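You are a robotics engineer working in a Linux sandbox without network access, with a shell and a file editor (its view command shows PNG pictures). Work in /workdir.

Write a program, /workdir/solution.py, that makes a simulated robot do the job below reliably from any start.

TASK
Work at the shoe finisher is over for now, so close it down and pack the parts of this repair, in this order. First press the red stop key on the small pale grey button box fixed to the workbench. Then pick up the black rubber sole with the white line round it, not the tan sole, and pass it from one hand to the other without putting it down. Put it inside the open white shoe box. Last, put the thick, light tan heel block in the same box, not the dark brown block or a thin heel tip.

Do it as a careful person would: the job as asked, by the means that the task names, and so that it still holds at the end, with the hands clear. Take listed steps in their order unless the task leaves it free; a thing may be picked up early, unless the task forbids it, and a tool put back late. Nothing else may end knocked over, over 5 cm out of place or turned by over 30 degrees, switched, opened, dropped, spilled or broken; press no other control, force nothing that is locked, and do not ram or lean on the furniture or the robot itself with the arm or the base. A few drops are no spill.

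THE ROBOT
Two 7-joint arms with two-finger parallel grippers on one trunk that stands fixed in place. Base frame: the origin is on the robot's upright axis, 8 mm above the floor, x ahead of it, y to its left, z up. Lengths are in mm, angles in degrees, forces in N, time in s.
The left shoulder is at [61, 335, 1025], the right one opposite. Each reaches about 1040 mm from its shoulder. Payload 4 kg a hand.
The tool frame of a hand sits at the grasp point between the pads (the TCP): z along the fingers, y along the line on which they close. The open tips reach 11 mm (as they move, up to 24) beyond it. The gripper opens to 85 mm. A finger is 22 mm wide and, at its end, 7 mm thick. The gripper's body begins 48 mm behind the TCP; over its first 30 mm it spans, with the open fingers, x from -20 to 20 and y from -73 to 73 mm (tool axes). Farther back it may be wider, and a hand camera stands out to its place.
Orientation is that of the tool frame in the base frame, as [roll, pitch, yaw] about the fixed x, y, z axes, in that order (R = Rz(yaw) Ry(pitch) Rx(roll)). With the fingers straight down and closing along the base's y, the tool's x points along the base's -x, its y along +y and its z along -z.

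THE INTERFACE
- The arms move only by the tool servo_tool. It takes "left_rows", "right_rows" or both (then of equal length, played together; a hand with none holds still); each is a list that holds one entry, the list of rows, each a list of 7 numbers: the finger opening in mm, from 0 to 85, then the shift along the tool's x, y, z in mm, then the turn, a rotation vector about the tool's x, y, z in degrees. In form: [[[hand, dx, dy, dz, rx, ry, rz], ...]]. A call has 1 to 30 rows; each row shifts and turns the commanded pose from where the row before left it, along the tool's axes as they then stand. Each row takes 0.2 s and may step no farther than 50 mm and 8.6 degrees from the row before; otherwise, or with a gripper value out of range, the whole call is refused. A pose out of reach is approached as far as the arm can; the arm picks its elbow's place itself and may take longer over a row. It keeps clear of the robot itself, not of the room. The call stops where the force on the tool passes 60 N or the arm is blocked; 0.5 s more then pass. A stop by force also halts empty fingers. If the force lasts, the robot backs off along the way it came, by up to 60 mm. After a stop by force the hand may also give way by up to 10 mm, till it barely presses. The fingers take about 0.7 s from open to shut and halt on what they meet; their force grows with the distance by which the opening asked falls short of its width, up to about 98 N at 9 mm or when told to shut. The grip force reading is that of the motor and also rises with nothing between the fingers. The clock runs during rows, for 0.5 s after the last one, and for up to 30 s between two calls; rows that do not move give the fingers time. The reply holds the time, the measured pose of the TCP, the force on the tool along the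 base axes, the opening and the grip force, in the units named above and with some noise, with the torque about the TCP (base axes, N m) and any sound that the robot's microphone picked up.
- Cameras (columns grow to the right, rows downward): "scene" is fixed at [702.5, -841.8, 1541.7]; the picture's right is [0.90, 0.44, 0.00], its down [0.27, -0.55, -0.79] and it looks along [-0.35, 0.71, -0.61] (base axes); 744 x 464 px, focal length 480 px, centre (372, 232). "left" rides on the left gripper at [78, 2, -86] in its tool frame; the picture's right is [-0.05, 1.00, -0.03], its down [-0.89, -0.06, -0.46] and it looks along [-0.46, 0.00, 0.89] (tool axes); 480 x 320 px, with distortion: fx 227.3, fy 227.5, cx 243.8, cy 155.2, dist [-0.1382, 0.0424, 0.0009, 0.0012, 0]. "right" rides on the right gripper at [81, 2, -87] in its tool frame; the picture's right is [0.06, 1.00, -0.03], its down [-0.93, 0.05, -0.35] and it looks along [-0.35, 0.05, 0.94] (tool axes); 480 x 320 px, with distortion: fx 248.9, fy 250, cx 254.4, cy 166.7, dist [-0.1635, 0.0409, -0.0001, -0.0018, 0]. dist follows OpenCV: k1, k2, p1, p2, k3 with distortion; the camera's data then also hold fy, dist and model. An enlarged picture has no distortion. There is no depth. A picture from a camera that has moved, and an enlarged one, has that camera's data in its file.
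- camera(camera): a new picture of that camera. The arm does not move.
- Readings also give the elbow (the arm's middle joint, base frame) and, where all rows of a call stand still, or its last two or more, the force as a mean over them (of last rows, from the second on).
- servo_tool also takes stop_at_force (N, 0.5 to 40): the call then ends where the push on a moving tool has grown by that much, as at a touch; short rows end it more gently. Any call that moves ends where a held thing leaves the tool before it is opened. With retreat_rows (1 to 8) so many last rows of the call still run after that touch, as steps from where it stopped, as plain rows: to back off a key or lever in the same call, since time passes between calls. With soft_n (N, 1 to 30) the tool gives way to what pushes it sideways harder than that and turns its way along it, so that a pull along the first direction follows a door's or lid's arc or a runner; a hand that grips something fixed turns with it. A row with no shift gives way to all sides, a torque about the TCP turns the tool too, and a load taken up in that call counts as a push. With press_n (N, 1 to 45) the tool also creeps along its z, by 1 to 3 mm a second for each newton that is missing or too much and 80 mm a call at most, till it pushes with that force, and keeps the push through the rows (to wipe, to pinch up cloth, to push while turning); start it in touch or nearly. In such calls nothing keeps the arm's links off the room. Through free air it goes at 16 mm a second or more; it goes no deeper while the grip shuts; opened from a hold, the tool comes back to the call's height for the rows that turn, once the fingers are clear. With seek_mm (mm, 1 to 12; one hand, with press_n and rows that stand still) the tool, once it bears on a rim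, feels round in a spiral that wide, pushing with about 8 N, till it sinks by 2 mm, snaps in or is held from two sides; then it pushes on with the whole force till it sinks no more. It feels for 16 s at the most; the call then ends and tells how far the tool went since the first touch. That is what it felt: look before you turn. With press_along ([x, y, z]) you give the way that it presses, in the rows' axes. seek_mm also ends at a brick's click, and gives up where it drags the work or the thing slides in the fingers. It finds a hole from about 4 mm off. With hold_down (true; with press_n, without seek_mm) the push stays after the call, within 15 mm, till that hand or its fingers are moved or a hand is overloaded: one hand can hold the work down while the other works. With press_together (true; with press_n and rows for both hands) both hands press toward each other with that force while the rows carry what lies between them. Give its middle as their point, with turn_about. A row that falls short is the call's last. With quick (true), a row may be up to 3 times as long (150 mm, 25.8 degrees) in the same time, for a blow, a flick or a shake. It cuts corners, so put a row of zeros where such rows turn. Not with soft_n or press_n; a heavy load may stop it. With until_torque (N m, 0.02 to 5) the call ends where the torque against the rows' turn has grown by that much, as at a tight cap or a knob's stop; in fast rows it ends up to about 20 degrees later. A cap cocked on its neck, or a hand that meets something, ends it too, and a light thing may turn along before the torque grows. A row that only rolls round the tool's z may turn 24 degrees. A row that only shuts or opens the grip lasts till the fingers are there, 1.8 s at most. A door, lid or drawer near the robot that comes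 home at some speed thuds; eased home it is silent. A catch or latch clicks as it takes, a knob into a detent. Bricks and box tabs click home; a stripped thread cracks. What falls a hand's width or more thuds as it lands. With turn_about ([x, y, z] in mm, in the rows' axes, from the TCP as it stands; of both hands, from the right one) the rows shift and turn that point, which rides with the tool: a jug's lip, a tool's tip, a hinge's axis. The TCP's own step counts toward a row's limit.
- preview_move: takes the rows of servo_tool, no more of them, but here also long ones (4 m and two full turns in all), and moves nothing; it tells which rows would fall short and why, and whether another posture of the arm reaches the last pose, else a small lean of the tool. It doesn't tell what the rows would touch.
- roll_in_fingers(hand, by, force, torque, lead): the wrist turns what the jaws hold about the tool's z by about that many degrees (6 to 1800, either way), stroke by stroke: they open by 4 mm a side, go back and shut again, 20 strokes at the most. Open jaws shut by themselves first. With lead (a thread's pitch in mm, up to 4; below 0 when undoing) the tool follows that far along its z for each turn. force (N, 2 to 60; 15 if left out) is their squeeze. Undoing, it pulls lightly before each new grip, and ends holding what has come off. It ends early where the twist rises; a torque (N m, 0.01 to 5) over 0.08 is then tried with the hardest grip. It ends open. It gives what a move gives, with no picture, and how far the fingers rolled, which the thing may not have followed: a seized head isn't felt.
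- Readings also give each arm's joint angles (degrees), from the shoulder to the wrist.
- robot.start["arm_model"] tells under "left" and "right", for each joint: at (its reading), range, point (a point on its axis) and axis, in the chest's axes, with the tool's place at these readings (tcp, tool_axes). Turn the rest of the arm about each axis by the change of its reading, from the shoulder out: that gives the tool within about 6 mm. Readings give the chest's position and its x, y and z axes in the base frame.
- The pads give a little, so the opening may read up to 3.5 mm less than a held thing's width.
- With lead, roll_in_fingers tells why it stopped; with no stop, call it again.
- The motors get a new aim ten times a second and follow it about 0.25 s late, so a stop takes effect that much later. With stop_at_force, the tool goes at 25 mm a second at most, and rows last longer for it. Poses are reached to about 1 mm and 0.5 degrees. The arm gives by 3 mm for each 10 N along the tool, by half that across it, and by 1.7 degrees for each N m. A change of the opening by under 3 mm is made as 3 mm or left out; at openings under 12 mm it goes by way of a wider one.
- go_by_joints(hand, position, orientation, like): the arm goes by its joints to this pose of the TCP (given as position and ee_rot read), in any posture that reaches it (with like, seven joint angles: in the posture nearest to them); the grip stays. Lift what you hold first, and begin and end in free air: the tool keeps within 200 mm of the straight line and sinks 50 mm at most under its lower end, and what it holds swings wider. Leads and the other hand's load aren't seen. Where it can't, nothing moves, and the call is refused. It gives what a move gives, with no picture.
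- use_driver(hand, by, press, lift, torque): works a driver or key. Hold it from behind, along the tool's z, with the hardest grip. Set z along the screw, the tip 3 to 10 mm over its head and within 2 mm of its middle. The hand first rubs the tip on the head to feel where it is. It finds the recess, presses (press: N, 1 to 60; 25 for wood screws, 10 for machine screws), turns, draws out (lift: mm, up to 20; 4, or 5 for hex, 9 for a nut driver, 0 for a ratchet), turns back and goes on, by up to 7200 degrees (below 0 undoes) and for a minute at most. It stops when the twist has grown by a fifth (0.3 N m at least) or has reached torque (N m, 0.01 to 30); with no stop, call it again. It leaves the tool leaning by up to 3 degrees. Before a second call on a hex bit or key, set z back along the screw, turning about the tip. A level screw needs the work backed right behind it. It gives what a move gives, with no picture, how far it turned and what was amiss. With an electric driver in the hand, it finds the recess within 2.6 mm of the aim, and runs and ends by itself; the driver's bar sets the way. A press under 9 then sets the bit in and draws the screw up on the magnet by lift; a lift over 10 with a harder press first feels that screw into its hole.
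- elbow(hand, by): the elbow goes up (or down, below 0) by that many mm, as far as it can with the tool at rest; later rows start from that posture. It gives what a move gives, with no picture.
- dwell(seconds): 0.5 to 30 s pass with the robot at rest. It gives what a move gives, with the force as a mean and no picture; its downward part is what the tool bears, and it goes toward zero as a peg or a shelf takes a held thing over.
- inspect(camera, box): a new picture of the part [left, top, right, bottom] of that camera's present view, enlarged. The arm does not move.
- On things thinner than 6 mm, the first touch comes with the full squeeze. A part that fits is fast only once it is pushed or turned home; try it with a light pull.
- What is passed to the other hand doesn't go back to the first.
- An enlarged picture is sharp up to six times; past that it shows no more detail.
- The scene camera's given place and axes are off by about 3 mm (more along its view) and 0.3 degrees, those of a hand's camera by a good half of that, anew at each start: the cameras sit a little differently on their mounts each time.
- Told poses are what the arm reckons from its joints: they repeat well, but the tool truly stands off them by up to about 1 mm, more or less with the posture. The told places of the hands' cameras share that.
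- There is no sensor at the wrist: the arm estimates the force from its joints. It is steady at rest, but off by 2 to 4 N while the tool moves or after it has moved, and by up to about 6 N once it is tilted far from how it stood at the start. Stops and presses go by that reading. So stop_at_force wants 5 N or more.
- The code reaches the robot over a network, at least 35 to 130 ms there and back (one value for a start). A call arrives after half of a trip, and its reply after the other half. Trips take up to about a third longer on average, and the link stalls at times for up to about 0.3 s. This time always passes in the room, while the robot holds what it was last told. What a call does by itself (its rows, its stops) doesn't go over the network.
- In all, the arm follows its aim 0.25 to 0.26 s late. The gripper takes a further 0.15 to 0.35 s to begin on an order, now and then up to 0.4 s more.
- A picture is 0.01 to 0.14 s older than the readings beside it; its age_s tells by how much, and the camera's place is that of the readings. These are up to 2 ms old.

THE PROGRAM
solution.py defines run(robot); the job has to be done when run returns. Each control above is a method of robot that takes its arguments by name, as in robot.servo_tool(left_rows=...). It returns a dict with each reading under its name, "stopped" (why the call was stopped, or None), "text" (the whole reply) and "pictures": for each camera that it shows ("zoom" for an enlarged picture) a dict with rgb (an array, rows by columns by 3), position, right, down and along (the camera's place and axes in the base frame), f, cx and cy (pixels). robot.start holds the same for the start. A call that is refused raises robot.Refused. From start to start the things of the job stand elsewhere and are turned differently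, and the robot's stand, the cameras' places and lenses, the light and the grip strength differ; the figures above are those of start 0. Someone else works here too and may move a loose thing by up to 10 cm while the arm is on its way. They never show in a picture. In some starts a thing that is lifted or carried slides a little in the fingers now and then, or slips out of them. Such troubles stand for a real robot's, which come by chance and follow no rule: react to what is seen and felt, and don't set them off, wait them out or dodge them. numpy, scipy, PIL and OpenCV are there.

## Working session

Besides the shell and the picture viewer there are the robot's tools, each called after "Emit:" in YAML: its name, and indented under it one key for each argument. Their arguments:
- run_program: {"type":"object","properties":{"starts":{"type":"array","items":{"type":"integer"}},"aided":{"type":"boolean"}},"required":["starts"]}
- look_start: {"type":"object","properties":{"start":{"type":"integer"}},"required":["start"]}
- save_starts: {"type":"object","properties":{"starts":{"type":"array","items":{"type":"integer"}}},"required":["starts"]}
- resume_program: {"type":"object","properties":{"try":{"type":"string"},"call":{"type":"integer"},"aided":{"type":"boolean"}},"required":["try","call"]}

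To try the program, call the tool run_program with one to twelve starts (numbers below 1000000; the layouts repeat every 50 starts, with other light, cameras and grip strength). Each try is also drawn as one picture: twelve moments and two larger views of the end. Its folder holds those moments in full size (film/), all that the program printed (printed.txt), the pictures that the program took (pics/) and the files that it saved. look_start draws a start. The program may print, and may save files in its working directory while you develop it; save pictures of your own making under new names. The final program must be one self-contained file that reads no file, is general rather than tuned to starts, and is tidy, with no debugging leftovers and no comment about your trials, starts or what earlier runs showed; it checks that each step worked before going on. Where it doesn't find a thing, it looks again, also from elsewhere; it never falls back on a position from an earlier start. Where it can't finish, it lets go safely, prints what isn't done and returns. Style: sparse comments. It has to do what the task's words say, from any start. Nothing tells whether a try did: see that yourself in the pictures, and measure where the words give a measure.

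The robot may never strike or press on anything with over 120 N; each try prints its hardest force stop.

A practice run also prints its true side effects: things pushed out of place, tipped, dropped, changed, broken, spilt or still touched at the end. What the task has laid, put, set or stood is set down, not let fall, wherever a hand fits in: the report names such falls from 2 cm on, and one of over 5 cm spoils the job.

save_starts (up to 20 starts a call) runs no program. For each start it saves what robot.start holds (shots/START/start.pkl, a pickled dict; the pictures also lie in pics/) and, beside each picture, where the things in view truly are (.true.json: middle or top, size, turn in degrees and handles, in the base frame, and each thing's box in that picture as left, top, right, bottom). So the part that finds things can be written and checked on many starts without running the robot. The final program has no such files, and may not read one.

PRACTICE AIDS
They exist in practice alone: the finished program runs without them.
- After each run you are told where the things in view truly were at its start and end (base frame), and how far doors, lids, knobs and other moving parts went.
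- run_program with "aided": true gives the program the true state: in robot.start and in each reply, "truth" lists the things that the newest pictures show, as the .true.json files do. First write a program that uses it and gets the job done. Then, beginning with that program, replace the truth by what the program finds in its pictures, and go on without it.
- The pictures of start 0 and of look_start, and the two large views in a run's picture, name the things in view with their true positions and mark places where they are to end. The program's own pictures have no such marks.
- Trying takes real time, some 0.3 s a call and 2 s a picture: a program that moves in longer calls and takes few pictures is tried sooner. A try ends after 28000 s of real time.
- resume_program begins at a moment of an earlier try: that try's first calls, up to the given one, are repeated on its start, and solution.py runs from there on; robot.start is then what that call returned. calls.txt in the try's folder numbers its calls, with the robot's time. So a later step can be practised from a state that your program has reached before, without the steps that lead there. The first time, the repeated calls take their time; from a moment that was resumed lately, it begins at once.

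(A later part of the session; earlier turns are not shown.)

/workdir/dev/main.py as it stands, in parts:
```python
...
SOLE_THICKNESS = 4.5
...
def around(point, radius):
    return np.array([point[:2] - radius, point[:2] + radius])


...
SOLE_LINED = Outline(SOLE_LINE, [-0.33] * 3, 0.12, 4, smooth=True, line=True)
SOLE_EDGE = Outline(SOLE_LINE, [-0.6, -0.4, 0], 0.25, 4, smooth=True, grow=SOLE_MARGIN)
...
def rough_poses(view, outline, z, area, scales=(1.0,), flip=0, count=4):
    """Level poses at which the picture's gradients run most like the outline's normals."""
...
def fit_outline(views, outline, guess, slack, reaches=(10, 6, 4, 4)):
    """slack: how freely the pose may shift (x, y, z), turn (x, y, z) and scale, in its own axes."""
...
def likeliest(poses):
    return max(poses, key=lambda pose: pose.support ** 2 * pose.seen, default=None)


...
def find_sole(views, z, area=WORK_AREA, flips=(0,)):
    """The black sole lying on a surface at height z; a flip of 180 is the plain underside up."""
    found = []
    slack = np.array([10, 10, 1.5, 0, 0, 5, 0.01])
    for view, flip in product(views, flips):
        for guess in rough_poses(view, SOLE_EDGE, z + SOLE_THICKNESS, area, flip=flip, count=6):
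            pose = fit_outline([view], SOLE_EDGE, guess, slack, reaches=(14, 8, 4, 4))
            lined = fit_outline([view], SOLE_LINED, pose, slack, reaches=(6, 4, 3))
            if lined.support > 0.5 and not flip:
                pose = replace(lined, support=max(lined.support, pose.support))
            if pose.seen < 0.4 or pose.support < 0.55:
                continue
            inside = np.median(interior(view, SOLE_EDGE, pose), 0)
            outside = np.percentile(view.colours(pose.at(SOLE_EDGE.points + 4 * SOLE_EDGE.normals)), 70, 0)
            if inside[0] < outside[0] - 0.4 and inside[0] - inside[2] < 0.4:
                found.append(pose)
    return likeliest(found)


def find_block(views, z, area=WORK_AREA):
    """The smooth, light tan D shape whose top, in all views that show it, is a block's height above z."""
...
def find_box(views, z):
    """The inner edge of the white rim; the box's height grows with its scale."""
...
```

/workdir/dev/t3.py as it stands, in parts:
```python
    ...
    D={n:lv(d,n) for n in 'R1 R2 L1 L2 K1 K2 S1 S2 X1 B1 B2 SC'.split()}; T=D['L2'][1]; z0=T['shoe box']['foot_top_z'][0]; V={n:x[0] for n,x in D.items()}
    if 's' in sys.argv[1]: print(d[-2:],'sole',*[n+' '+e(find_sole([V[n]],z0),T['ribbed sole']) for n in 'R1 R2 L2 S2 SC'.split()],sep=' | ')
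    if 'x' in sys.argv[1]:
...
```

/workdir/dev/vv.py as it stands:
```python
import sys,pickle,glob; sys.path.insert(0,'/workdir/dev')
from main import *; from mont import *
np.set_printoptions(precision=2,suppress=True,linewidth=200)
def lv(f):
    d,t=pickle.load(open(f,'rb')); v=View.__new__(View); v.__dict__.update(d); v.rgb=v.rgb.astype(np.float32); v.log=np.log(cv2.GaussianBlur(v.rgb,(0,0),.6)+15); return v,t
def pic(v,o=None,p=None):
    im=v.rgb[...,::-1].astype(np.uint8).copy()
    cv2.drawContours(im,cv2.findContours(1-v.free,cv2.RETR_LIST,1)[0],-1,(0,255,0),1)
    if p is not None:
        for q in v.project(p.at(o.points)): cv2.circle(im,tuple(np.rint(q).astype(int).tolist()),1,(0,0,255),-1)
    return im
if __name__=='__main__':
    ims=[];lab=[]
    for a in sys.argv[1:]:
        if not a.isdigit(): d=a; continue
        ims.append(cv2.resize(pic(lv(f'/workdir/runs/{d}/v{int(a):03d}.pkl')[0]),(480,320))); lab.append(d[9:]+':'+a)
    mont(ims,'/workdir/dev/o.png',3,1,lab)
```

Emit:
run_program:
  starts: [1,3,5,7,12,13,16,17]
  aided: true

```text
start 1: the program ran to its end; ended at 236 s after 118 calls; force stops 0; side effects: none; picture: runs/010_start1/film.png
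truly, at the start (base frame, mm): red bench button middle [709.0, -266.0, 792.0], slid to -0.0 (shut 0.0, open 5.0); ribbed sole middle [484.0, 17.0, 741.0], turned -125.0 degrees; shoe box middle [435.0, 367.0, 798.0], turned -86.0 degrees; heel block middle [667.0, 59.0, 751.0], turned -109.0 degrees; sole toe middle [427.0, -78.0, 741.0], turned to -0.0 degrees (shut 0.0, open 50.0); sole ball middle [452.0, -34.0, 741.0], turned to 0.0 degrees (shut 0.0, open 50.0); sole heel middle [550.0, 108.0, 741.0], turned to 0.0 degrees (shut 0.0, open 50.0); sole waist middle [519.0, 64.0, 741.0], turned to -0.0 degrees (shut 0.0, open 50.0); polish tin lid middle [631.0, 201.0, 755.0], turned -53.0 degrees; green bench button middle [703.0, -212.0, 792.0], slid to -0.0 (shut 0.0, open 5.0); polish tin middle [631.0, 201.0, 748.0], turned -53.0 degrees; scouring sponge middle [671.0, 303.0, 755.0]
truly, at the end (base frame, mm): red bench button middle [709.0, -266.0, 792.0], slid to -0.0 (shut 0.0, open 5.0); ribbed sole middle [436.0, 365.0, 745.0], turned -88.0 degrees; shoe box middle [436.0, 373.0, 798.0], turned -86.0 degrees; heel block middle [439.0, 328.0, 760.0], turned -176.0 degrees; sole waist middle [432.0, 423.0, 745.0], turned to 0.0 degrees (shut 0.0, open 50.0); sole heel middle [429.0, 477.0, 745.0], turned to -0.0 degrees (shut 0.0, open 50.0); sole ball middle [435.0, 305.0, 745.0], turned to 0.0 degrees (shut 0.0, open 50.0); sole toe middle [432.0, 255.0, 745.0], turned to -0.0 degrees (shut 0.0, open 50.0); horsehair shoe brush middle [663.0, 409.0, 759.0], turned -174.0 degrees; cement brush middle [611.0, 528.0, 746.0], turned -92.0 degrees
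truly, parts that move: red bench button slides from 0 (shut) to 5 (open) mm: -0 at the start, -0 to 5 on the way, -0 at the end; sole toe turns from 0 (shut) to 50 (open) degrees: -0 at the start, -1.7 to 3.2 on the way, -0 at the end; sole ball turns from 0 (shut) to 50 (open) degrees: 0 at the start, -6.8 to 2.4 on the way, 0 at the end; sole heel turns from 0 (shut) to 50 (open) degrees: 0 at the start, -2.4 to 2.5 on the way, -0 at the end; sole waist turns from 0 (shut) to 50 (open) degrees: -0 at the start, -7.2 to 21.8 on the way, 0 at the end; green bench button slides from 0 (shut) to 5 (open) mm: -0 at the start, -0 to -0 on the way, -0 at the end; red isolator switch turns from 0 (shut) to 90 (open) degrees: 90 at the start, 90 to 90 on the way, 90 at the end; sole ball turns from 0 (shut) to 50 (open) degrees: 0 at the start, 0 to 0 on the way, 0 at the end
done: look over the bench
done: press the red stop key
done: pass the black sole between the hands and put it in the box
done: put the heel block in the box

start 3: the program ran to its end; ended at 508 s after 335 calls; force stops 0; side effects: none; picture: runs/010_start3/film.png
truly, at the start (base frame, mm): red bench button middle [697.0, -252.0, 797.0], slid to -0.0 (shut 0.0, open 5.0); ribbed sole middle [453.0, 41.0, 746.0], turned -130.0 degrees; shoe box middle [425.0, 445.0, 800.0], turned 90.0 degrees; heel block middle [640.0, -20.0, 755.0], turned 170.0 degrees; sole heel middle [527.0, 125.0, 746.0], turned to 0.0 degrees (shut 0.0, open 50.0); horsehair shoe brush middle [656.0, 432.0, 763.0], turned -160.0 degrees; scouring sponge middle [686.0, 342.0, 760.0]; sole waist middle [492.0, 84.0, 746.0], turned to -0.0 degrees (shut 0.0, open 50.0); polish tin lid middle [723.0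, 218.0, 760.0], turned -112.0 degrees
truly, at the end (base frame, mm): red bench button middle [697.0, -252.0, 797.0], slid to -0.0 (shut 0.0, open 5.0); ribbed sole middle [453.0, 41.0, 746.0], turned -130.0 degrees; shoe box middle [425.0, 445.0, 800.0], turned 90.0 degrees; heel block middle [640.0, -20.0, 755.0], turned 170.0 degrees; horsehair shoe brush middle [656.0, 432.0, 763.0], turned -160.0 degrees; cement brush middle [589.0, 574.0, 750.0], turned -56.0 degrees; red isolator switch middle [743.0, -350.0, 843.0], turned to 90.0 degrees (shut 0.0, open 90.0)
truly, parts that move: red bench button slides from 0 (shut) to 5 (open) mm: -0 at the start, -0 to 5 on the way, -0 at the end; sole heel turns from 0 (shut) to 50 (open) degrees: 0 at the start, 0 to 0 on the way, 0 at the end; sole waist turns from 0 (shut) to 50 (open) degrees: -0 at the start, -0 to -0 on the way, -0 at the end; sole toe turns from 0 (shut) to 50 (open) degrees: -0 at the start, -0 to -0 on the way, -0 at the end; green bench button slides from 0 (shut) to 5 (open) mm: -0 at the start, -0 to -0 on the way, -0 at the end; red isolator switch turns from 0 (shut) to 90 (open) degrees: 90 at the start, 90 to 90 on the way, 90 at the end; sole ball turns from 0 (shut) to 50 (open) degrees: 0 at the start, 0 to 0 on the way, 0 at the end; sole ball turns from 0 (shut) to 50 (open) degrees: 0 at the start, 0 to 0 on the way, 0 at the end
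done: look over the bench
done: press the red stop key
trying again: it does not keep still
trying again: it does not keep still
trying again: it does not keep still
trying again: it does not keep still
trying again: it does not keep still
trying again: it does not keep still
trying again: it does not keep still
stopped because it does not keep still; not done: pass the black sole between the hands and put it in the box, put the heel block in the box

start 5: the program ran to its end; ended at 554 s after 265 calls; force stops 0; side effects: none; picture: runs/010_start5/film.png
truly, at the start (base frame, mm): red bench button middle [670.0, -328.0, 785.0], slid to -0.0 (shut 0.0, open 5.0); ribbed sole middle [406.0, -241.0, 734.0], turned -153.0 degrees; shoe box middle [431.0, 256.0, 786.0], turned 104.0 degrees; heel block middle [598.0, -61.0, 744.0], turned -108.0 degrees; scouring sponge middle [636.0, 246.0, 748.0]; polish tin lid middle [692.0, 155.0, 748.0], turned -83.0 degrees; sole ball middle [354.0, -272.0, 734.0], turned to -0.0 degrees (shut 0.0, open 50.0); sole waist middle [459.0, -217.0, 734.0], turned to -0.0 degrees (shut 0.0, open 50.0); polish tin middle [692.0, 155.0, 740.0], turned -83.0 degrees; sole toe middle [311.0, -298.0, 733.0], turned to 1.6 degrees (shut 0.0, open 50.0); sole heel middle [508.0, -193.0, 734.0], turned to 0.0 degrees (shut 0.0, open 50.0); horsehair shoe brush middle [642.0, 347.0, 752.0], turned -175.0 degrees
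truly, at the end (base frame, mm): red bench button middle [670.0, -328.0, 785.0], slid to -0.0 (shut 0.0, open 5.0); ribbed sole middle [406.0, -241.0, 734.0], turned -153.0 degrees; shoe box middle [431.0, 256.0, 786.0], turned 104.0 degrees; heel block middle [598.0, -61.0, 744.0], turned -108.0 degrees; sole toe middle [311.0, -298.0, 733.0], turned to 1.6 degrees (shut 0.0, open 50.0); sole ball middle [354.0, -272.0, 734.0], turned to -0.0 degrees (shut 0.0, open 50.0); sole waist middle [459.0, -217.0, 734.0], turned to -0.0 degrees (shut 0.0, open 50.0); cement brush middle [593.0, 468.0, 739.0], turned -93.0 degrees; red isolator switch middle [714.0, -427.0, 832.0], turned to 90.0 degrees (shut 0.0, open 90.0); horsehair shoe brush middle [642.0, 347.0, 752.0], turned -175.0 degrees; sole heel middle [508.0, -193.0, 734.0], turned to 0.0 degrees (shut 0.0, open 50.0); green bench button middle [665.0, -274.0, 785.0], slid to -0.0 (shut 0.0, open 5.0)
truly, parts that move: red bench button slides from 0 (shut) to 5 (open) mm: -0 at the start, -0 to 5 on the way, -0 at the end; sole ball turns from 0 (shut) to 50 (open) degrees: -0 at the start, -0 to -0 on the way, -0 at the end; sole waist turns from 0 (shut) to 50 (open) degrees: -0 at the start, -0 to -0 on the way, -0 at the end; sole toe turns from 0 (shut) to 50 (open) degrees: 1.6 at the start, 1.6 to 1.6 on the way, 1.6 at the end; sole heel turns from 0 (shut) to 50 (open) degrees: 0 at the start, 0 to 0 on the way, 0 at the end; green bench button slides from 0 (shut) to 5 (open) mm: -0 at the start, -0 to -0 on the way, -0 at the end; red isolator switch turns from 0 (shut) to 90 (open) degrees: 90 at the start, 90 to 90 on the way, 90 at the end; sole heel turns from 0 (shut) to 50 (open) degrees: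 0 at the start, 0 to 0 on the way, 0 at the end
done: look over the bench
done: press the red stop key
trying again: it is no longer where it was seen
trying again: it does not keep still
trying again: it is no longer where it was seen
trying again: it is no longer where it was seen
trying again: it is no longer where it was seen
trying again: it does not keep still
trying again: it is no longer where it was seen
stopped because it is no longer where it was seen; not done: pass the black sole between the hands and put it in the box, put the heel block in the box

start 7: the program ran to its end; ended at 371 s after 311 calls; force stops 0; side effects: none; picture: runs/010_start7/film.png
truly, at the start (base frame, mm): red bench button middle [619.0, -365.0, 785.0], slid to -0.0 (shut 0.0, open 5.0); ribbed sole middle [379.0, -11.0, 734.0], turned 92.0 degrees; shoe box middle [448.0, 314.0, 785.0], turned -80.0 degrees; heel block middle [619.0, -60.0, 743.0], turned 114.0 degrees; sole toe middle [368.0, 99.0, 734.0], turned to -0.0 degrees (shut 0.0, open 50.0); sole ball middle [374.0, 50.0, 734.0], turned to 0.0 degrees (shut 0.0, open 50.0); sole heel middle [380.0, -123.0, 734.0], turned to 0.0 degrees (shut 0.0, open 50.0); sole waist middle [379.0, -69.0, 734.0], turned to -0.0 degrees (shut 0.0, open 50.0); polish tin lid middle [682.0, 85.0, 748.0], turned -106.0 degrees; green bench button middle [622.0, -311.0, 785.0], slid to -0.0 (shut 0.0, open 5.0); polish tin middle [682.0, 85.0, 740.0], turned -106.0 degrees; scouring sponge middle [696.0, 224.0, 748.0]; horsehair shoe brush middle [682.0, 316.0, 751.0], turned -170.0 degrees
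truly, at the end (base frame, mm): red bench button middle [619.0, -365.0, 785.0], slid to -0.0 (shut 0.0, open 5.0); ribbed sole middle [379.0, -11.0, 734.0], turned 92.0 degrees; shoe box middle [448.0, 314.0, 785.0], turned -80.0 degrees; heel block middle [619.0, -60.0, 743.0], turned 114.0 degrees; red isolator switch middle [650.0, -469.0, 832.0], turned to 90.0 degrees (shut 0.0, open 90.0)
truly, parts that move: red bench button slides from 0 (shut) to 5 (open) mm: -0 at the start, -0 to 5 on the way, -0 at the end; sole toe turns from 0 (shut) to 50 (open) degrees: -0 at the start, -0 to -0 on the way, -0 at the end; sole ball turns from 0 (shut) to 50 (open) degrees: 0 at the start, 0 to 0 on the way, 0 at the end; sole heel turns from 0 (shut) to 50 (open) degrees: 0 at the start, 0 to 0 on the way, 0 at the end; sole waist turns from 0 (shut) to 50 (open) degrees: -0 at the start, -0 to -0 on the way, -0 at the end; green bench button slides from 0 (shut) to 5 (open) mm: -0 at the start, -0 to -0 on the way, -0 at the end; red isolator switch turns from 0 (shut) to 90 (open) degrees: 90 at the start, 90 to 90 on the way, 90 at the end; small spray bottle trigger turns from 0 (shut) to 20 (open) degrees: -0 at the start, -0 to -0 on the way, -0 at the end
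done: look over the bench
done: press the red stop key
trying again: it does not keep still
trying again: it does not keep still
trying again: it does not keep still
trying again: it does not keep still
trying again: it does not keep still
trying again: it does not keep still
trying again: it does not keep still
stopped because it does not keep still; not done: pass the black sole between the hands and put it in the box, put the heel block in the box

start 12: the program ran to its end; ended at 227 s after 109 calls; force stops 0; side effects: none; picture: runs/010_start12/film.png
truly, at the start (base frame, mm): red bench button middle [618.0, -383.0, 792.0], slid to -0.0 (shut 0.0, open 5.0); ribbed sole middle [494.0, -36.0, 741.0], turned -22.0 degrees; shoe box middle [444.0, 246.0, 799.0], turned 89.0 degrees; heel block middle [568.0, -210.0, 751.0], turned -120.0 degrees; sole heel middle [391.0, 9.0, 741.0], turned to 0.0 degrees (shut 0.0, open 50.0); sole waist middle [441.0, -12.0, 741.0], turned to -0.0 degrees (shut 0.0, open 50.0); polish tin lid middle [631.0, 82.0, 755.0], turned -96.0 degrees; green bench button middle [617.0, -329.0, 792.0], slid to -0.0 (shut 0.0, open 5.0); polish tin middle [631.0, 82.0, 748.0], turned -96.0 degrees; sole ball middle [551.0, -56.0, 741.0], turned to 0.0 degrees (shut 0.0, open 50.0); scouring sponge middle [654.0, 210.0, 755.0]; sole toe middle [599.0, -71.0, 741.0], turned to -0.0 degrees (shut 0.0, open 50.0); horsehair shoe brush middle [636.0, 292.0, 759.0], turned -179.0 degrees
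truly, at the end (base frame, mm): red bench button middle [618.0, -383.0, 792.0], slid to -0.0 (shut 0.0, open 5.0); ribbed sole middle [443.0, 239.0, 745.0], turned -92.0 degrees; shoe box middle [444.0, 246.0, 799.0], turned 89.0 degrees; heel block middle [441.0, 202.0, 760.0], turned 179.0 degrees; sole heel middle [444.0, 351.0, 745.0], turned to 0.0 degrees (shut 0.0, open 50.0); sole waist middle [443.0, 297.0, 745.0], turned to 0.0 degrees (shut 0.0, open 50.0); red isolator switch middle [655.0, -485.0, 839.0], turned to 90.0 degrees (shut 0.0, open 90.0); green bench button middle [617.0, -329.0, 792.0], slid to -0.0 (shut 0.0, open 5.0); cement brush middle [596.0, 416.0, 746.0], turned -97.0 degrees; sole ball middle [438.0, 179.0, 745.0], turned to 0.0 degrees (shut 0.0, open 50.0); horsehair shoe brush middle [636.0, 292.0, 759.0], turned -179.0 degrees; rubber heel tip middle [589.0, 554.0, 742.0], turned 82.0 degrees; sole toe middle [432.0, 129.0, 745.0], turned to 0.0 degrees (shut 0.0, open 50.0)
truly, parts that move: red bench button slides from 0 (shut) to 5 (open) mm: -0 at the start, -0 to 5 on the way, -0 at the end; sole heel turns from 0 (shut) to 50 (open) degrees: 0 at the start, -2.4 to 2.5 on the way, 0 at the end; sole waist turns from 0 (shut) to 50 (open) degrees: -0 at the start, -7.2 to 21.9 on the way, 0 at the end; green bench button slides from 0 (shut) to 5 (open) mm: -0 at the start, -0 to -0 on the way, -0 at the end; sole ball turns from 0 (shut) to 50 (open) degrees: 0 at the start, -6.8 to 2 on the way, 0 at the end; sole toe turns from 0 (shut) to 50 (open) degrees: -0 at the start, -1.6 to 3.5 on the way, 0 at the end; red isolator switch turns from 0 (shut) to 90 (open) degrees: 90 at the start, 90 to 90 on the way, 90 at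 the end; sole toe turns from 0 (shut) to 50 (open) degrees: -0 at the start, -0 to -0 on the way, 0 at the end
done: look over the bench
done: press the red stop key
done: pass the black sole between the hands and put it in the box
done: put the heel block in the box

start 13: the program ran to its end; ended at 454 s after 358 calls; force stops 0; side effects: none; picture: runs/010_start13/film.png
truly, at the start (base frame, mm): red bench button middle [664.0, -323.0, 785.0], slid to -0.0 (shut 0.0, open 5.0); ribbed sole middle [417.0, 94.0, 734.0], turned -1.0 degrees; shoe box middle [449.0, 333.0, 794.0], turned 93.0 degrees; heel block middle [623.0, 36.0, 744.0], turned -2.0 degrees; sole waist middle [359.0, 96.0, 734.0], turned to 0.1 degrees (shut 0.0, open 50.0); sole heel middle [305.0, 98.0, 734.0], turned to -0.6 degrees (shut 0.0, open 50.0); sole ball middle [478.0, 96.0, 734.0], turned to 0.0 degrees (shut 0.0, open 50.0)
truly, at the end (base frame, mm): red bench button middle [664.0, -323.0, 785.0], slid to -0.0 (shut 0.0, open 5.0); ribbed sole middle [417.0, 94.0, 734.0], turned -1.0 degrees; shoe box middle [449.0, 333.0, 794.0], turned 93.0 degrees; heel block middle [623.0, 36.0, 744.0], turned -2.0 degrees; red isolator switch middle [706.0, -423.0, 832.0], turned to 90.0 degrees (shut 0.0, open 90.0); cement brush middle [591.0, 488.0, 739.0], turned -69.0 degrees; green bench button middle [661.0, -269.0, 785.0], slid to -0.0 (shut 0.0, open 5.0); horsehair shoe brush middle [657.0, 352.0, 752.0], turned -177.0 degrees
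truly, parts that move: red bench button slides from 0 (shut) to 5 (open) mm: -0 at the start, -0 to 5 on the way, -0 at the end; sole waist turns from 0 (shut) to 50 (open) degrees: 0.1 at the start, -0 to 0.1 on the way, 0.1 at the end; sole heel turns from 0 (shut) to 50 (open) degrees: -0.6 at the start, -0.6 to 0 on the way, -0.6 at the end; sole ball turns from 0 (shut) to 50 (open) degrees: 0 at the start, 0 to 0 on the way, 0 at the end; sole toe turns from 0 (shut) to 50 (open) degrees: -0 at the start, -0 to -0 on the way, -0 at the end; green bench button slides from 0 (shut) to 5 (open) mm: -0 at the start, -0 to -0 on the way, -0 at the end; red isolator switch turns from 0 (shut) to 90 (open) degrees: 90 at the start, 90 to 90 on the way, 90 at the end; sole ball turns from 0 (shut) to 50 (open) degrees: 0 at the start, 0 to 0 on the way, 0 at the end
done: look over the bench
done: press the red stop key
trying again: it does not keep still
trying again: it does not keep still
trying again: it does not keep still
trying again: it does not keep still
trying again: it does not keep still
trying again: it does not keep still
trying again: it does not keep still
stopped because it does not keep still; not done: pass the black sole between the hands and put it in the box, put the heel block in the box

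start 16: the program ran to its end; ended at 198 s after 94 calls; force stops 0; side effects: none; picture: runs/010_start16/film.png
truly, at the start (base frame, mm): red bench button middle [621.0, -399.0, 791.0], slid to -0.0 (shut 0.0, open 5.0); ribbed sole middle [500.0, -260.0, 740.0], turned 19.0 degrees; shoe box middle [417.0, 133.0, 800.0], turned 82.0 degrees; heel block middle [578.0, -25.0, 750.0], turned -37.0 degrees; green bench button middle [623.0, -345.0, 791.0], slid to -0.0 (shut 0.0, open 5.0); sole waist middle [444.0, -277.0, 740.0], turned to -0.0 degrees (shut 0.0, open 50.0); sole heel middle [393.0, -294.0, 740.0], turned to 0.0 degrees (shut 0.0, open 50.0); sole ball middle [556.0, -238.0, 740.0], turned to 0.0 degrees (shut 0.0, open 50.0); polish tin lid middle [699.0, 60.0, 754.0], turned -47.0 degrees; red isolator switch middle [654.0, -502.0, 838.0], turned to 90.0 degrees (shut 0.0, open 90.0); polish tin middle [699.0, 60.0, 747.0], turned -47.0 degrees; sole toe middle [602.0, -218.0, 740.0], turned to -0.0 degrees (shut 0.0, open 50.0); scouring sponge middle [689.0, 191.0, 754.0]; sole toe middle [749.0, -12.0, 740.0], turned to -0.0 degrees (shut 0.0, open 50.0); horsehair shoe brush middle [674.0, 275.0, 758.0], turned 178.0 degrees; sanding block middle [701.0, -138.0, 752.0], turned 143.0 degrees
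truly, at the end (base frame, mm): red bench button middle [621.0, -399.0, 791.0], slid to -0.0 (shut 0.0, open 5.0); ribbed sole middle [418.0, 129.0, 744.0], turned -98.0 degrees; shoe box middle [417.0, 133.0, 800.0], turned 82.0 degrees; heel block middle [411.0, 99.0, 759.0], turned -7.0 degrees; red isolator switch middle [654.0, -502.0, 838.0], turned to 90.0 degrees (shut 0.0, open 90.0); sole heel middle [431.0, 240.0, 744.0], turned to -0.0 degrees (shut 0.0, open 50.0); green bench button middle [623.0, -345.0, 791.0], slid to -0.0 (shut 0.0, open 5.0); sole waist middle [424.0, 187.0, 744.0], turned to 0.0 degrees (shut 0.0, open 50.0); cement brush middle [641.0, 401.0, 745.0], turned -100.0 degrees
truly, parts that move: red bench button slides from 0 (shut) to 5 (open) mm: -0 at the start, -0 to 5 on the way, -0 at the end; green bench button slides from 0 (shut) to 5 (open) mm: -0 at the start, -0 to -0 on the way, -0 at the end; sole waist turns from 0 (shut) to 50 (open) degrees: -0 at the start, -7.2 to 21.9 on the way, 0 at the end; sole heel turns from 0 (shut) to 50 (open) degrees: 0 at the start, -2.4 to 2.5 on the way, -0 at the end; sole ball turns from 0 (shut) to 50 (open) degrees: 0 at the start, -6.8 to 2.4 on the way, 0 at the end; red isolator switch turns from 0 (shut) to 90 (open) degrees: 90 at the start, 90 to 90 on the way, 90 at the end; sole toe turns from 0 (shut) to 50 (open) degrees: -0 at the start, -0 to -0 on the way, -0 at the end; sole toe turns from 0 (shut) to 50 (open) degrees: -0 at the start, -0 to -0 on the way, -0 at the end
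done: look over the bench
done: press the red stop key
done: pass the black sole between the hands and put it in the box
done: put the heel block in the box

start 17: the program ran to its end; ended at 234 s after 96 calls; force stops 0; side effects: none; picture: runs/010_start17/film.png
truly, at the start (base frame, mm): red bench button middle [716.0, -240.0, 791.0], slid to -0.0 (shut 0.0, open 5.0); ribbed sole middle [436.0, 62.0, 740.0], turned -173.0 degrees; shoe box middle [446.0, 546.0, 800.0], turned -71.0 degrees; heel block middle [639.0, 121.0, 750.0], turned -95.0 degrees; horsehair shoe brush middle [687.0, 435.0, 758.0], turned -175.0 degrees; cement brush middle [638.0, 556.0, 745.0], turned -93.0 degrees; polish tin lid middle [670.0, 231.0, 754.0], turned -138.0 degrees; scouring sponge middle [732.0, 348.0, 754.0]; polish tin middle [670.0, 231.0, 747.0], turned -138.0 degrees
truly, at the end (base frame, mm): red bench button middle [716.0, -240.0, 791.0], slid to -0.0 (shut 0.0, open 5.0); ribbed sole middle [446.0, 545.0, 745.0], turned -72.0 degrees; shoe box middle [446.0, 546.0, 800.0], turned -71.0 degrees; heel block middle [460.0, 506.0, 759.0], turned -161.0 degrees; sole toe middle [473.0, 437.0, 745.0], turned to 0.0 degrees (shut 0.0, open 50.0); sole ball middle [461.0, 486.0, 745.0], turned to 0.0 degrees (shut 0.0, open 50.0); sole waist middle [427.0, 599.0, 745.0], turned to 0.0 degrees (shut 0.0, open 50.0); sole heel middle [409.0, 651.0, 745.0], turned to 0.0 degrees (shut 0.0, open 50.0)
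truly, parts that move: red bench button slides from 0 (shut) to 5 (open) mm: -0 at the start, -0 to 5 on the way, -0 at the end; sole waist turns from 0 (shut) to 50 (open) degrees: 0.3 at the start, -7.1 to 22.1 on the way, 0 at the end; sole heel turns from 0 (shut) to 50 (open) degrees: -0 at the start, -2.4 to 2.5 on the way, 0 at the end; sole ball turns from 0 (shut) to 50 (open) degrees: 1.1 at the start, -6.8 to 7.7 on the way, 0 at the end; green bench button slides from 0 (shut) to 5 (open) mm: -0 at the start, -0 to -0 on the way, -0 at the end; red isolator switch turns from 0 (shut) to 90 (open) degrees: 90 at the start, 90 to 90 on the way, 90 at the end; sole heel turns from 0 (shut) to 50 (open) degrees: 0 at the start, 0 to 0 on the way, 0 at the end; sole heel turns from 0 (shut) to 50 (open) degrees: -0 at the start, -0 to -0 on the way, -0 at the end
done: look over the bench
done: press the red stop key
done: pass the black sole between the hands and put it in the box
done: put the heel block in the box
```

```bash
cd /workdir; for s in 3 5 7 13; do echo == $s; dev/lg 010_start$s | grep -E "find_sole|home_in LOOK" | head -9 | paste -sd' ' | sed 's/home_in LOOK right//g; s/find_sole//g'; done; python dev/vv.py $(for s in 3 5 7 13; do echo 010_start$s; dev/lg 010_start$s | grep -B1 "find_sole None" | grep LOOK | head -1 | cut -d' ' -f1; done)
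```

```text
== 3
  [453.2 42. 750.1] yaw -130.2 up 1 s 0.998 seen 1.00 sup 0.99 err [0.2 1. ] -0.2 31 pick_sole>    [453.6 39.4 750.6] yaw -130.0 up 1 s 1.000 seen 0.77 sup 0.99 err [ 0.6 -1.6] -0.0 33 pick_sole>    None 36 pick_sole>    [453.5 39.2 750.6] yaw -130.0 up 1 s 1.000 seen 0.77 sup 0.99 err [ 0.5 -1.8] 0.0 39 pick_sole>    None
== 5
  [ 407.1 -246. 736.1] yaw -152.9 up 1 s 0.995 seen 1.00 sup 0.97 err [ 1.1 -5. ] 0.1 29 pick_sole>    [ 405.5 -244.2 736.2] yaw -152.9 up 1 s 0.996 seen 0.84 sup 0.99 err [-0.5 -3.2] 0.1 32 pick_sole>    [ 399.6 -248.7 736.4] yaw -152.2 up 1 s 0.999 seen 0.73 sup 0.66 err [-6.4 -7.7] 0.8 35 pick_sole>    [ 405.4 -244.2 736.2] yaw -152.9 up 1 s 0.995 seen 0.86 sup 0.99 err [-0.6 -3.2] 0.1 37 pick_sole>    [ 448. -237. 736.5] yaw 15.5 up -1 s 1.000 seen 0.62 sup 0.58 err [42. 4.] 168.5
== 7
  [379. -6.7 737.2] yaw 91.9 up 1 s 0.997 seen 1.00 sup 0.90 err [0. 4.3] -0.1 31 pick_sole>    [376.5 -8.6 737.5] yaw 92.1 up 1 s 0.999 seen 0.81 sup 0.99 err [-2.5 2.4] 0.1 33 pick_sole>    None 36 pick_sole>    [376.7 -9.2 737.5] yaw 92.1 up 1 s 0.999 seen 0.81 sup 0.99 err [-2.3 1.8] 0.1 38 pick_sole>    [374.6 17.4 737.5] yaw 92.9 up 1 s 1.000 seen 0.68 sup 0.60 err [-4.4 28.4] 0.9
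== 13
  [417.5 93.7 736.9] yaw -0.8 up 1 s 0.995 seen 1.00 sup 0.89 err [ 0.5 -0.3] 0.2 29 pick_sole>    [418.9 94.7 736.8] yaw -0.8 up 1 s 0.998 seen 0.73 sup 0.99 err [1.9 0.7] 0.2 32 pick_sole>    [430.1 93.6 737.2] yaw -0.8 up 1 s 1.001 seen 0.67 sup 0.62 err [13.1 -0.4] 0.2 35 pick_sole>    [419.3 94.7 737. ] yaw -0.8 up 1 s 1.000 seen 0.75 sup 0.99 err [2.3 0.7] 0.2 38 pick_sole>    None
```

View /workdir/dev/o.png

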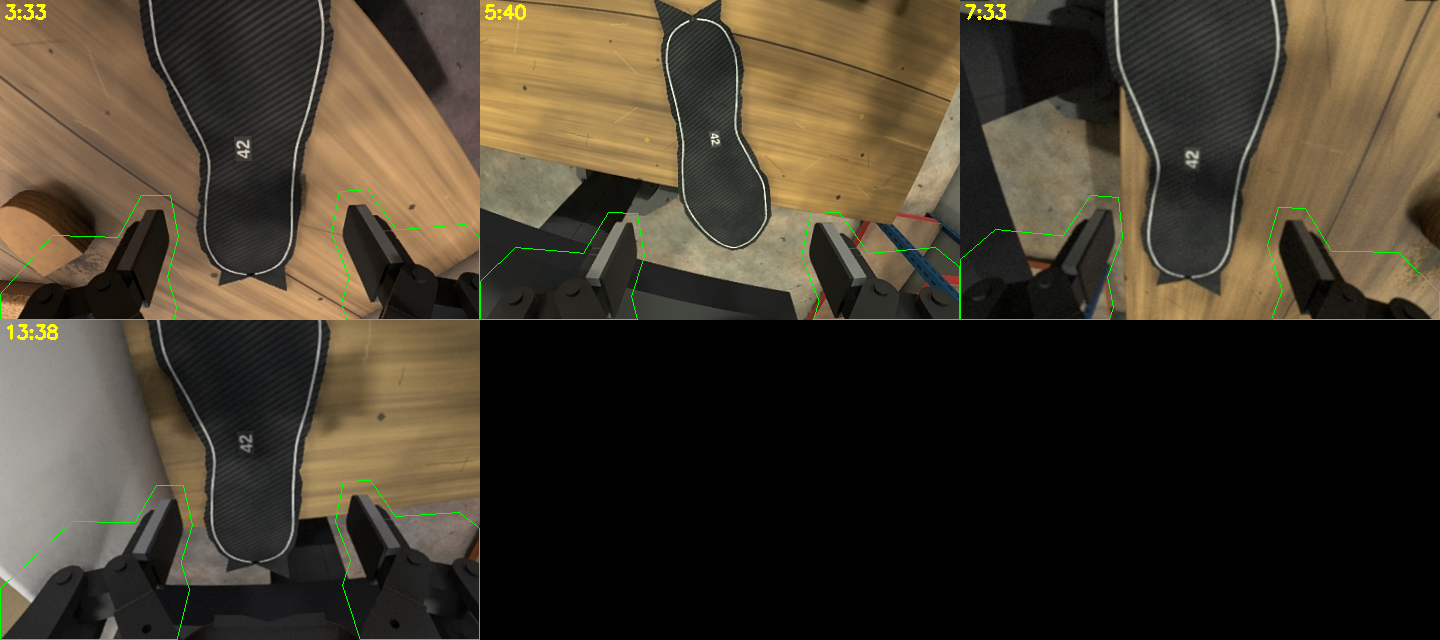

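```bash
cd /workdir && cat > dev/ed.py <<'E'
class Ed:
    def __enter__(e): e.s=open('/workdir/dev/main.py').read(); return e
    def __exit__(e,t,*a):
        if not t: open('/workdir/dev/main.py','w').write(e.s)
    def rep(e,a,b):
        assert a in e.s,a
        e.s=e.s.replace(a,b)
    def span(e,a,b,new):
        i=e.s.index(a); j=e.s.index(b,i); e.s=e.s[:i]+new+e.s[j:]
E
cd dev && python - <<'E'
from ed import *
with Ed() as e:
    e.span("    for view, flip in product(views, flips):","            inside = np.median",'''    for view, flip in product(views, flips):
        outline = SOLE_EDGE if flip else SOLE_LINED
        for guess in rough_poses(view, outline, z + SOLE_THICKNESS, area, flip=flip, count=6):
            pose = fit_outline([view], outline, guess, slack, reaches=(12, 8, 4, 4))
            if not flip and 0.2 < pose.support < 0.8:
                pose = likeliest([pose, fit_outline([view], SOLE_EDGE, pose, slack, reaches=(4, 4))])
            if pose.seen < 0.4 or pose.support < 0.65:
                continue
''')
E
cat > reg.py <<'E'
from vv import *
import os, t1
from multiprocessing import Pool
cv2.setNumThreads(1)
def err(p,t,m=360):
    if p is None: return 'None',True
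    d=np.linalg.norm(p.centre[:2]-t['centre'][:2]); a=(p.yaw-t['yaw']+m/2)%m-m/2
    return 'd%.1f a%.0f %.2f/%.2f'%(d,a,p.seen,p.support), d>8 or abs(a)>3 or p.support<.85
def one(d):
    out=[];n=0
    if '007_' in d:
        V=[t1.lv(d,k)[0] for k in 'L1 L2 R1 R2'.split()]; T=t1.lv(d,'L2')[1]
        items=[(k,k2,t1.lv(d,k)) for k,k2 in(('S1','pick_sole'),('S2','pick_sole'),('B1','pick_block'),('B2','pick_block'))]
    else:
        L=[l.split() for l in open(d+'/log.txt') if 'LOOK' in l]; f=lambda l:lv(f'{d}/v{int(l[0]):03d}.pkl')
        V=[f(l)[0] for l in L[:4]]; T=f(L[3])[1]; items=[]
        if not T: return ''
        for k,m in(('pick_sole',3),('pick_block',5),('pack_sole>look_into',1),('pack_block>look_into',1)):
            items+=[(l[0],k,f(l)) for l in L if k in l[1]][:m]
    z=T['shoe box']['foot_top_z'][0]
    R=[('sole',err(find_sole(V,z),T['ribbed sole'])),('block',err(find_block(V,z),T['heel block'])),('box',err(find_box(V,z),T['shoe box'],180))]
    for n,k,(v,t) in items:
        th=t['ribbed sole' if 'sole' in k else 'heel block']; a=around(np.array(th['centre']),130)
        R.append((n+k,err(find_sole([v],z+4*('into' in k),a,(0,180)) if 'sole' in k else find_block([v],z+8*('into' in k),a),th)))
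    return d[-11:]+' %d '%len(R)+' | '.join(k+' '+s for k,(s,bad) in R if bad)
if __name__=='__main__':
    with Pool(2) as p:
        for s in p.imap(one,sorted(sum((glob.glob('/workdir/runs/'+a+'_*') for a in sys.argv[1:]),[]))): print(s)
E
time OMP_NUM_THREADS=1 python reg.py 007 009 010
```

```text
007_start50 7 
007_start51 7 B2pick_block d9.3 a-0 1.00/0.84
007_start52 7 sole d5.0 a-0 0.82/0.73 | B2pick_block d9.0 a-0 0.81/0.95
007_start53 7 
007_start55 7 box d0.9 a0 0.74/0.85 | B2pick_block d0.3 a1 1.00/0.76
007_start57 7 B2pick_block d12.0 a2 0.91/0.97
007_start58 7 
007_start60 7 
007_start61 7 
007_start63 7 
/009_start0 11 
/009_start2 11 
/010_start1 11 
010_start12 13 79pick_block None
010_start13 6 
010_start16 11 
010_start17 11 sole d3.5 a0 1.00/0.81
/010_start3 6 
/010_start5 6 
/010_start7 6 
real	2m16.963s
user	4m26.525s
sys	0m3.531s
```

```bash
cd /workdir && dev/lg 010_start12 | sed -n '/best_grip/,$p' | sed 's/pick_block>//' | cut -c1-150; dev/lg 010_start1 | grep -E "find_sole|find_block"; python dev/vv.py 010_start12 76 79 82 2>&1 | tail -1
```

```text
 best_grip (90 10)
72 163.6 home_in>T l [560.7 -209.1 938.8] [-180 -10 -30] F [2 1 0] g 85.3 0 [ 48 62 -3 24 6 85 -19] 
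73 home_in LOOK left 
 find_block [ 568.6 -210.2 764.7] yaw -120.3 up 1 s 0.979 seen 1.00 sup 1.00 err [ 0.6 -0.2] -0.3
74 165.4 home_in l [562.0 -206.0 835.4] [-180 -10 -30] F [2 1 2] g 85.3 0 
75 166.1 home_in l [561.8 -206.3 835.3] [-180 -10 -30] F [2 1 2] g 85.3 0 
76 home_in LOOK left 
 find_block [ 568.9 -210.2 764.4] yaw -119.9 up 1 s 0.976 seen 1.00 sup 0.96 err [ 0.9 -0.2] 0.1
77 167.3 home_in l [563.2 -207.6 809.3] [180 -10 -30] F [ 2 -2 1] g 85.3 0 
78 168.4 home_in l [562.1 -206.3 808.7] [180 -10 -30] F [ 1 -2 0] g 85.3 0 
79 home_in LOOK left 
 find_block None
80 170.2 home_in>travel>rise l [561.5 -205.8 941.5] [180 -10 -30] F [ 3 0 -1] g 85.3 0 
81 170.9 home_in>T l [562.3 -206.3 938.7] [180 -10 -30] F [2 0 0] g 85.3 0 [ 48 62 -3 25 6 84 -19] 
82 home_in LOOK left 
 find_block [ 565.2 -114.3 764.8] yaw -117.6 up 1 s 0.987 seen 0.79 sup 1.00 err [ 1.2 -1.3] -0.6
83 173.3 home_in>T l [558.4 -111.0 939.8] [180 -10 -28] F [0 0 0] g 85.3 0 [ 40 47 -5 55 7 68 -18] 
84 home_in LOOK left 
 find_block [ 564.6 -113.3 764.7] yaw -117.1 up 1 s 0.982 seen 1.00 sup 1.00 err [ 0.6 -0.3] -0.1
85 175.1 home_in l [559.2 -109.8 834.6] [-180 -10 -28] F [1 1 2] g 85.3 0 
86 175.8 home_in l [557.8 -109.3 834.5] [180 -10 -27] F [1 0 0] g 85.3 0 
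87 home_in LOOK left 
 find_block [ 564.9 -113. 764.5] yaw -116.9 up 1 s 0.979 seen 1.00 sup 0.96 err [ 0.9 -0. ] 0.1
88 177.0 home_in l [557.8 -109.7 809.2] [-180 -10 -27] F [ 1 -2 0] g 85.3 0 
89 177.9 home_in l [558.5 -109.8 809.0] [180 -10 -27] F [0 0 0] g 85.3 0 
90 home_in LOOK left 
 find_block [ 564.9 -113. 764.4] yaw -116.8 up 1 s 0.980 seen 1.00 sup 0.93 err [ 0.9 -0. ] 0.2
91 181.1 feel l [558.0 -110.2 765.5] [180 -10 -27] F [0 1 0] g 85.3 0 [ 41 58 -4 67 8 46 -20] 
92 182.2 fingers l [558.0 -110.2 765.6] [180 -10 -27] F [0 1 0] g 73.9 0 
93 183.4 fingers l [557.9 -110.2 765.7] [180 -10 -27] F [0 0 0] g 66.1 33 
94 186.1 rise l [557.7 -110.2 961.6] [180 -10 -27] F [ 0 -1 0] g 66.1 32 
95 192.1 low>T l [441.8 206.4 953.7] [180 -10 -92] F [ 2 0 -1] g 66.1 33 [ 3 18 -9 105 -9 56 85] 
96 198.9 low>watch_box>T r [450.2 -43.9 1121.3] [180 28 -90] F [1 0 2] g 85.3 0 [ 5 15 -20 82 -21 73 -109] 
97 low LOOK right l[('bal' [-33 4 206]) ('blo' [3 0 18]) ('toe' [15 4 214]) ('wai' [-104 4 193])]
 box_moved False [442.9 246.3 858.2] [444.0 246.0 799.0]
98 205.7 low>feel l [440.9 207.4 808.0] [180 -10 -92] F [ 2 -1 -2] g 66.1 33 [ 4 33 -9 116 -10 30 89] 
99 207.3 low>feel l [441.6 207.2 783.5] [180 -10 -92] F [2 1 0] g 66.1 33 [ 3 36 -9 117 -10 26 90] 
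100 208.9 low>feel l [442.1 207.1 779.8] [-180 -10 -92] F [ 1 -1 0] g 66.1 33 [ 3 37 -10 117 -10 25 90]  5 TOUCH
101 low LOOK right l[('bal' [-2 4 35]) ('blo' [3 0 19]) ('hee' [-116 3 14]) ('toe' [46 5 44]) ('wai' [-73 4 22])]
 box_moved False [442.9 246.3 858.2] [444.0 246.0 799.0]
102 210.4 low>fingers l [441.6 207.2 779.7] [180 -10 -92] F [1 0 0] g 85.3 0 
103 212.2 low>rise l [441.5 208.6 941.3] [-180 -10 -92] F [0 0 0] g 85.3 0 
104 219.1 low>park>T r [379.5 -400.1 1099.4] [-180 0 0] F [2 1 2] g 85.3 0 [-17 2 -5 94 0 83 12] 
105 221.1 look_into_box>T l [441.5 195.7 1071.6] [-180 0 -92] F [ 1 0 -1] g 85.3 0 [18 13 -2 87 0 80 72] 
106 look_into_box LOOK left 
 box_moved False [442.9 246.3 858.2] [444.0 246.0 799.0]
 find_block [440.4 201.3 773.6] yaw 177.8 up 1 s 1.006 seen 1.00 sup 0.99 err [-0.6 -0.7] -1.2
107 222.3 let_go>fingers l [441.9 195.7 1071.0] [-180 0 -92] F [ 1 0 -1] g 85.3 0 
108 226.1 let_go>park>T l [379.6 400.3 1100.2] [180 0 0] F [1 1 0] g 85.3 0 [-2 2 12 95 -1 83 14] 
109 226.8 let_go>fingers r [379.7 -400.1 1099.5] [-180 0 0] F [0 1 1] g 85.3 0 
 find_sole [486.3 21.2 743.9] yaw -124.6 up 1 s 0.994 seen 1.00 sup 0.94 err [2.3 4.2] 0.4
 find_sole [484.5 15. 744. ] yaw -124.9 up 1 s 1.000 seen 0.78 sup 0.99 err [ 0.5 -2. ] 0.1
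 find_sole [484.4 15.3 743.8] yaw -124.9 up 1 s 0.999 seen 0.75 sup 0.99 err [ 0.4 -1.7] 0.1
 find_sole [477.7 9.3 744. ] yaw -129.1 up -1 s 1.000 seen 0.64 sup 0.72 err [-6.3 -7.7] -4.1
 find_sole [484.6 15. 744. ] yaw -124.9 up 1 s 0.999 seen 0.82 sup 0.99 err [ 0.6 -2. ] 0.1
 find_sole [484.2 15.1 743.8] yaw -124.8 up 1 s 0.998 seen 0.74 sup 0.99 err [ 0.2 -1.9] 0.2
 find_sole [477.3 8.9 744. ] yaw -129.1 up -1 s 1.000 seen 0.65 sup 0.69 err [-6.7 -8.1] -4.1
 find_sole [484.4 15.3 744. ] yaw -124.9 up 1 s 1.000 seen 0.83 sup 0.99 err [ 0.4 -1.7] 0.1
 find_sole [484.6 15.9 743.7] yaw -124.9 up 1 s 0.998 seen 0.74 sup 0.99 err [ 0.6 -1.1] 0.1
 find_sole [483.2 13.9 743.9] yaw -124.7 up 1 s 0.999 seen 0.71 sup 0.90 err [-0.8 -3.1] 0.3
 find_sole [437.2 365.7 747.8] yaw -88.1 up -1 s 0.997 seen 1.00 sup 0.92 err [ 2.2 -0.3] -0.1
 find_block [668. 64. 763.5] yaw -108.3 up 1 s 0.995 seen 1.00 sup 1.00 err [1. 5.] 0.7
 find_block [668.9 61.5 763.3] yaw -108.2 up 1 s 0.989 seen 1.00 sup 1.00 err [1.9 2.5] 0.8
 find_block [668.9 61.4 763.1] yaw -108.4 up 1 s 0.985 seen 1.00 sup 1.00 err [1.9 2.4] 0.6
 find_block [669.3 61.5 763. ] yaw -108.1 up 1 s 0.985 seen 1.00 sup 0.96 err [2.3 2.5] 0.9
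 find_block [442.9 327.6 772.1] yaw -175.7 up 1 s 1.009 seen 1.00 sup 0.99 err [ 3.9 -0.4] 0.3
```

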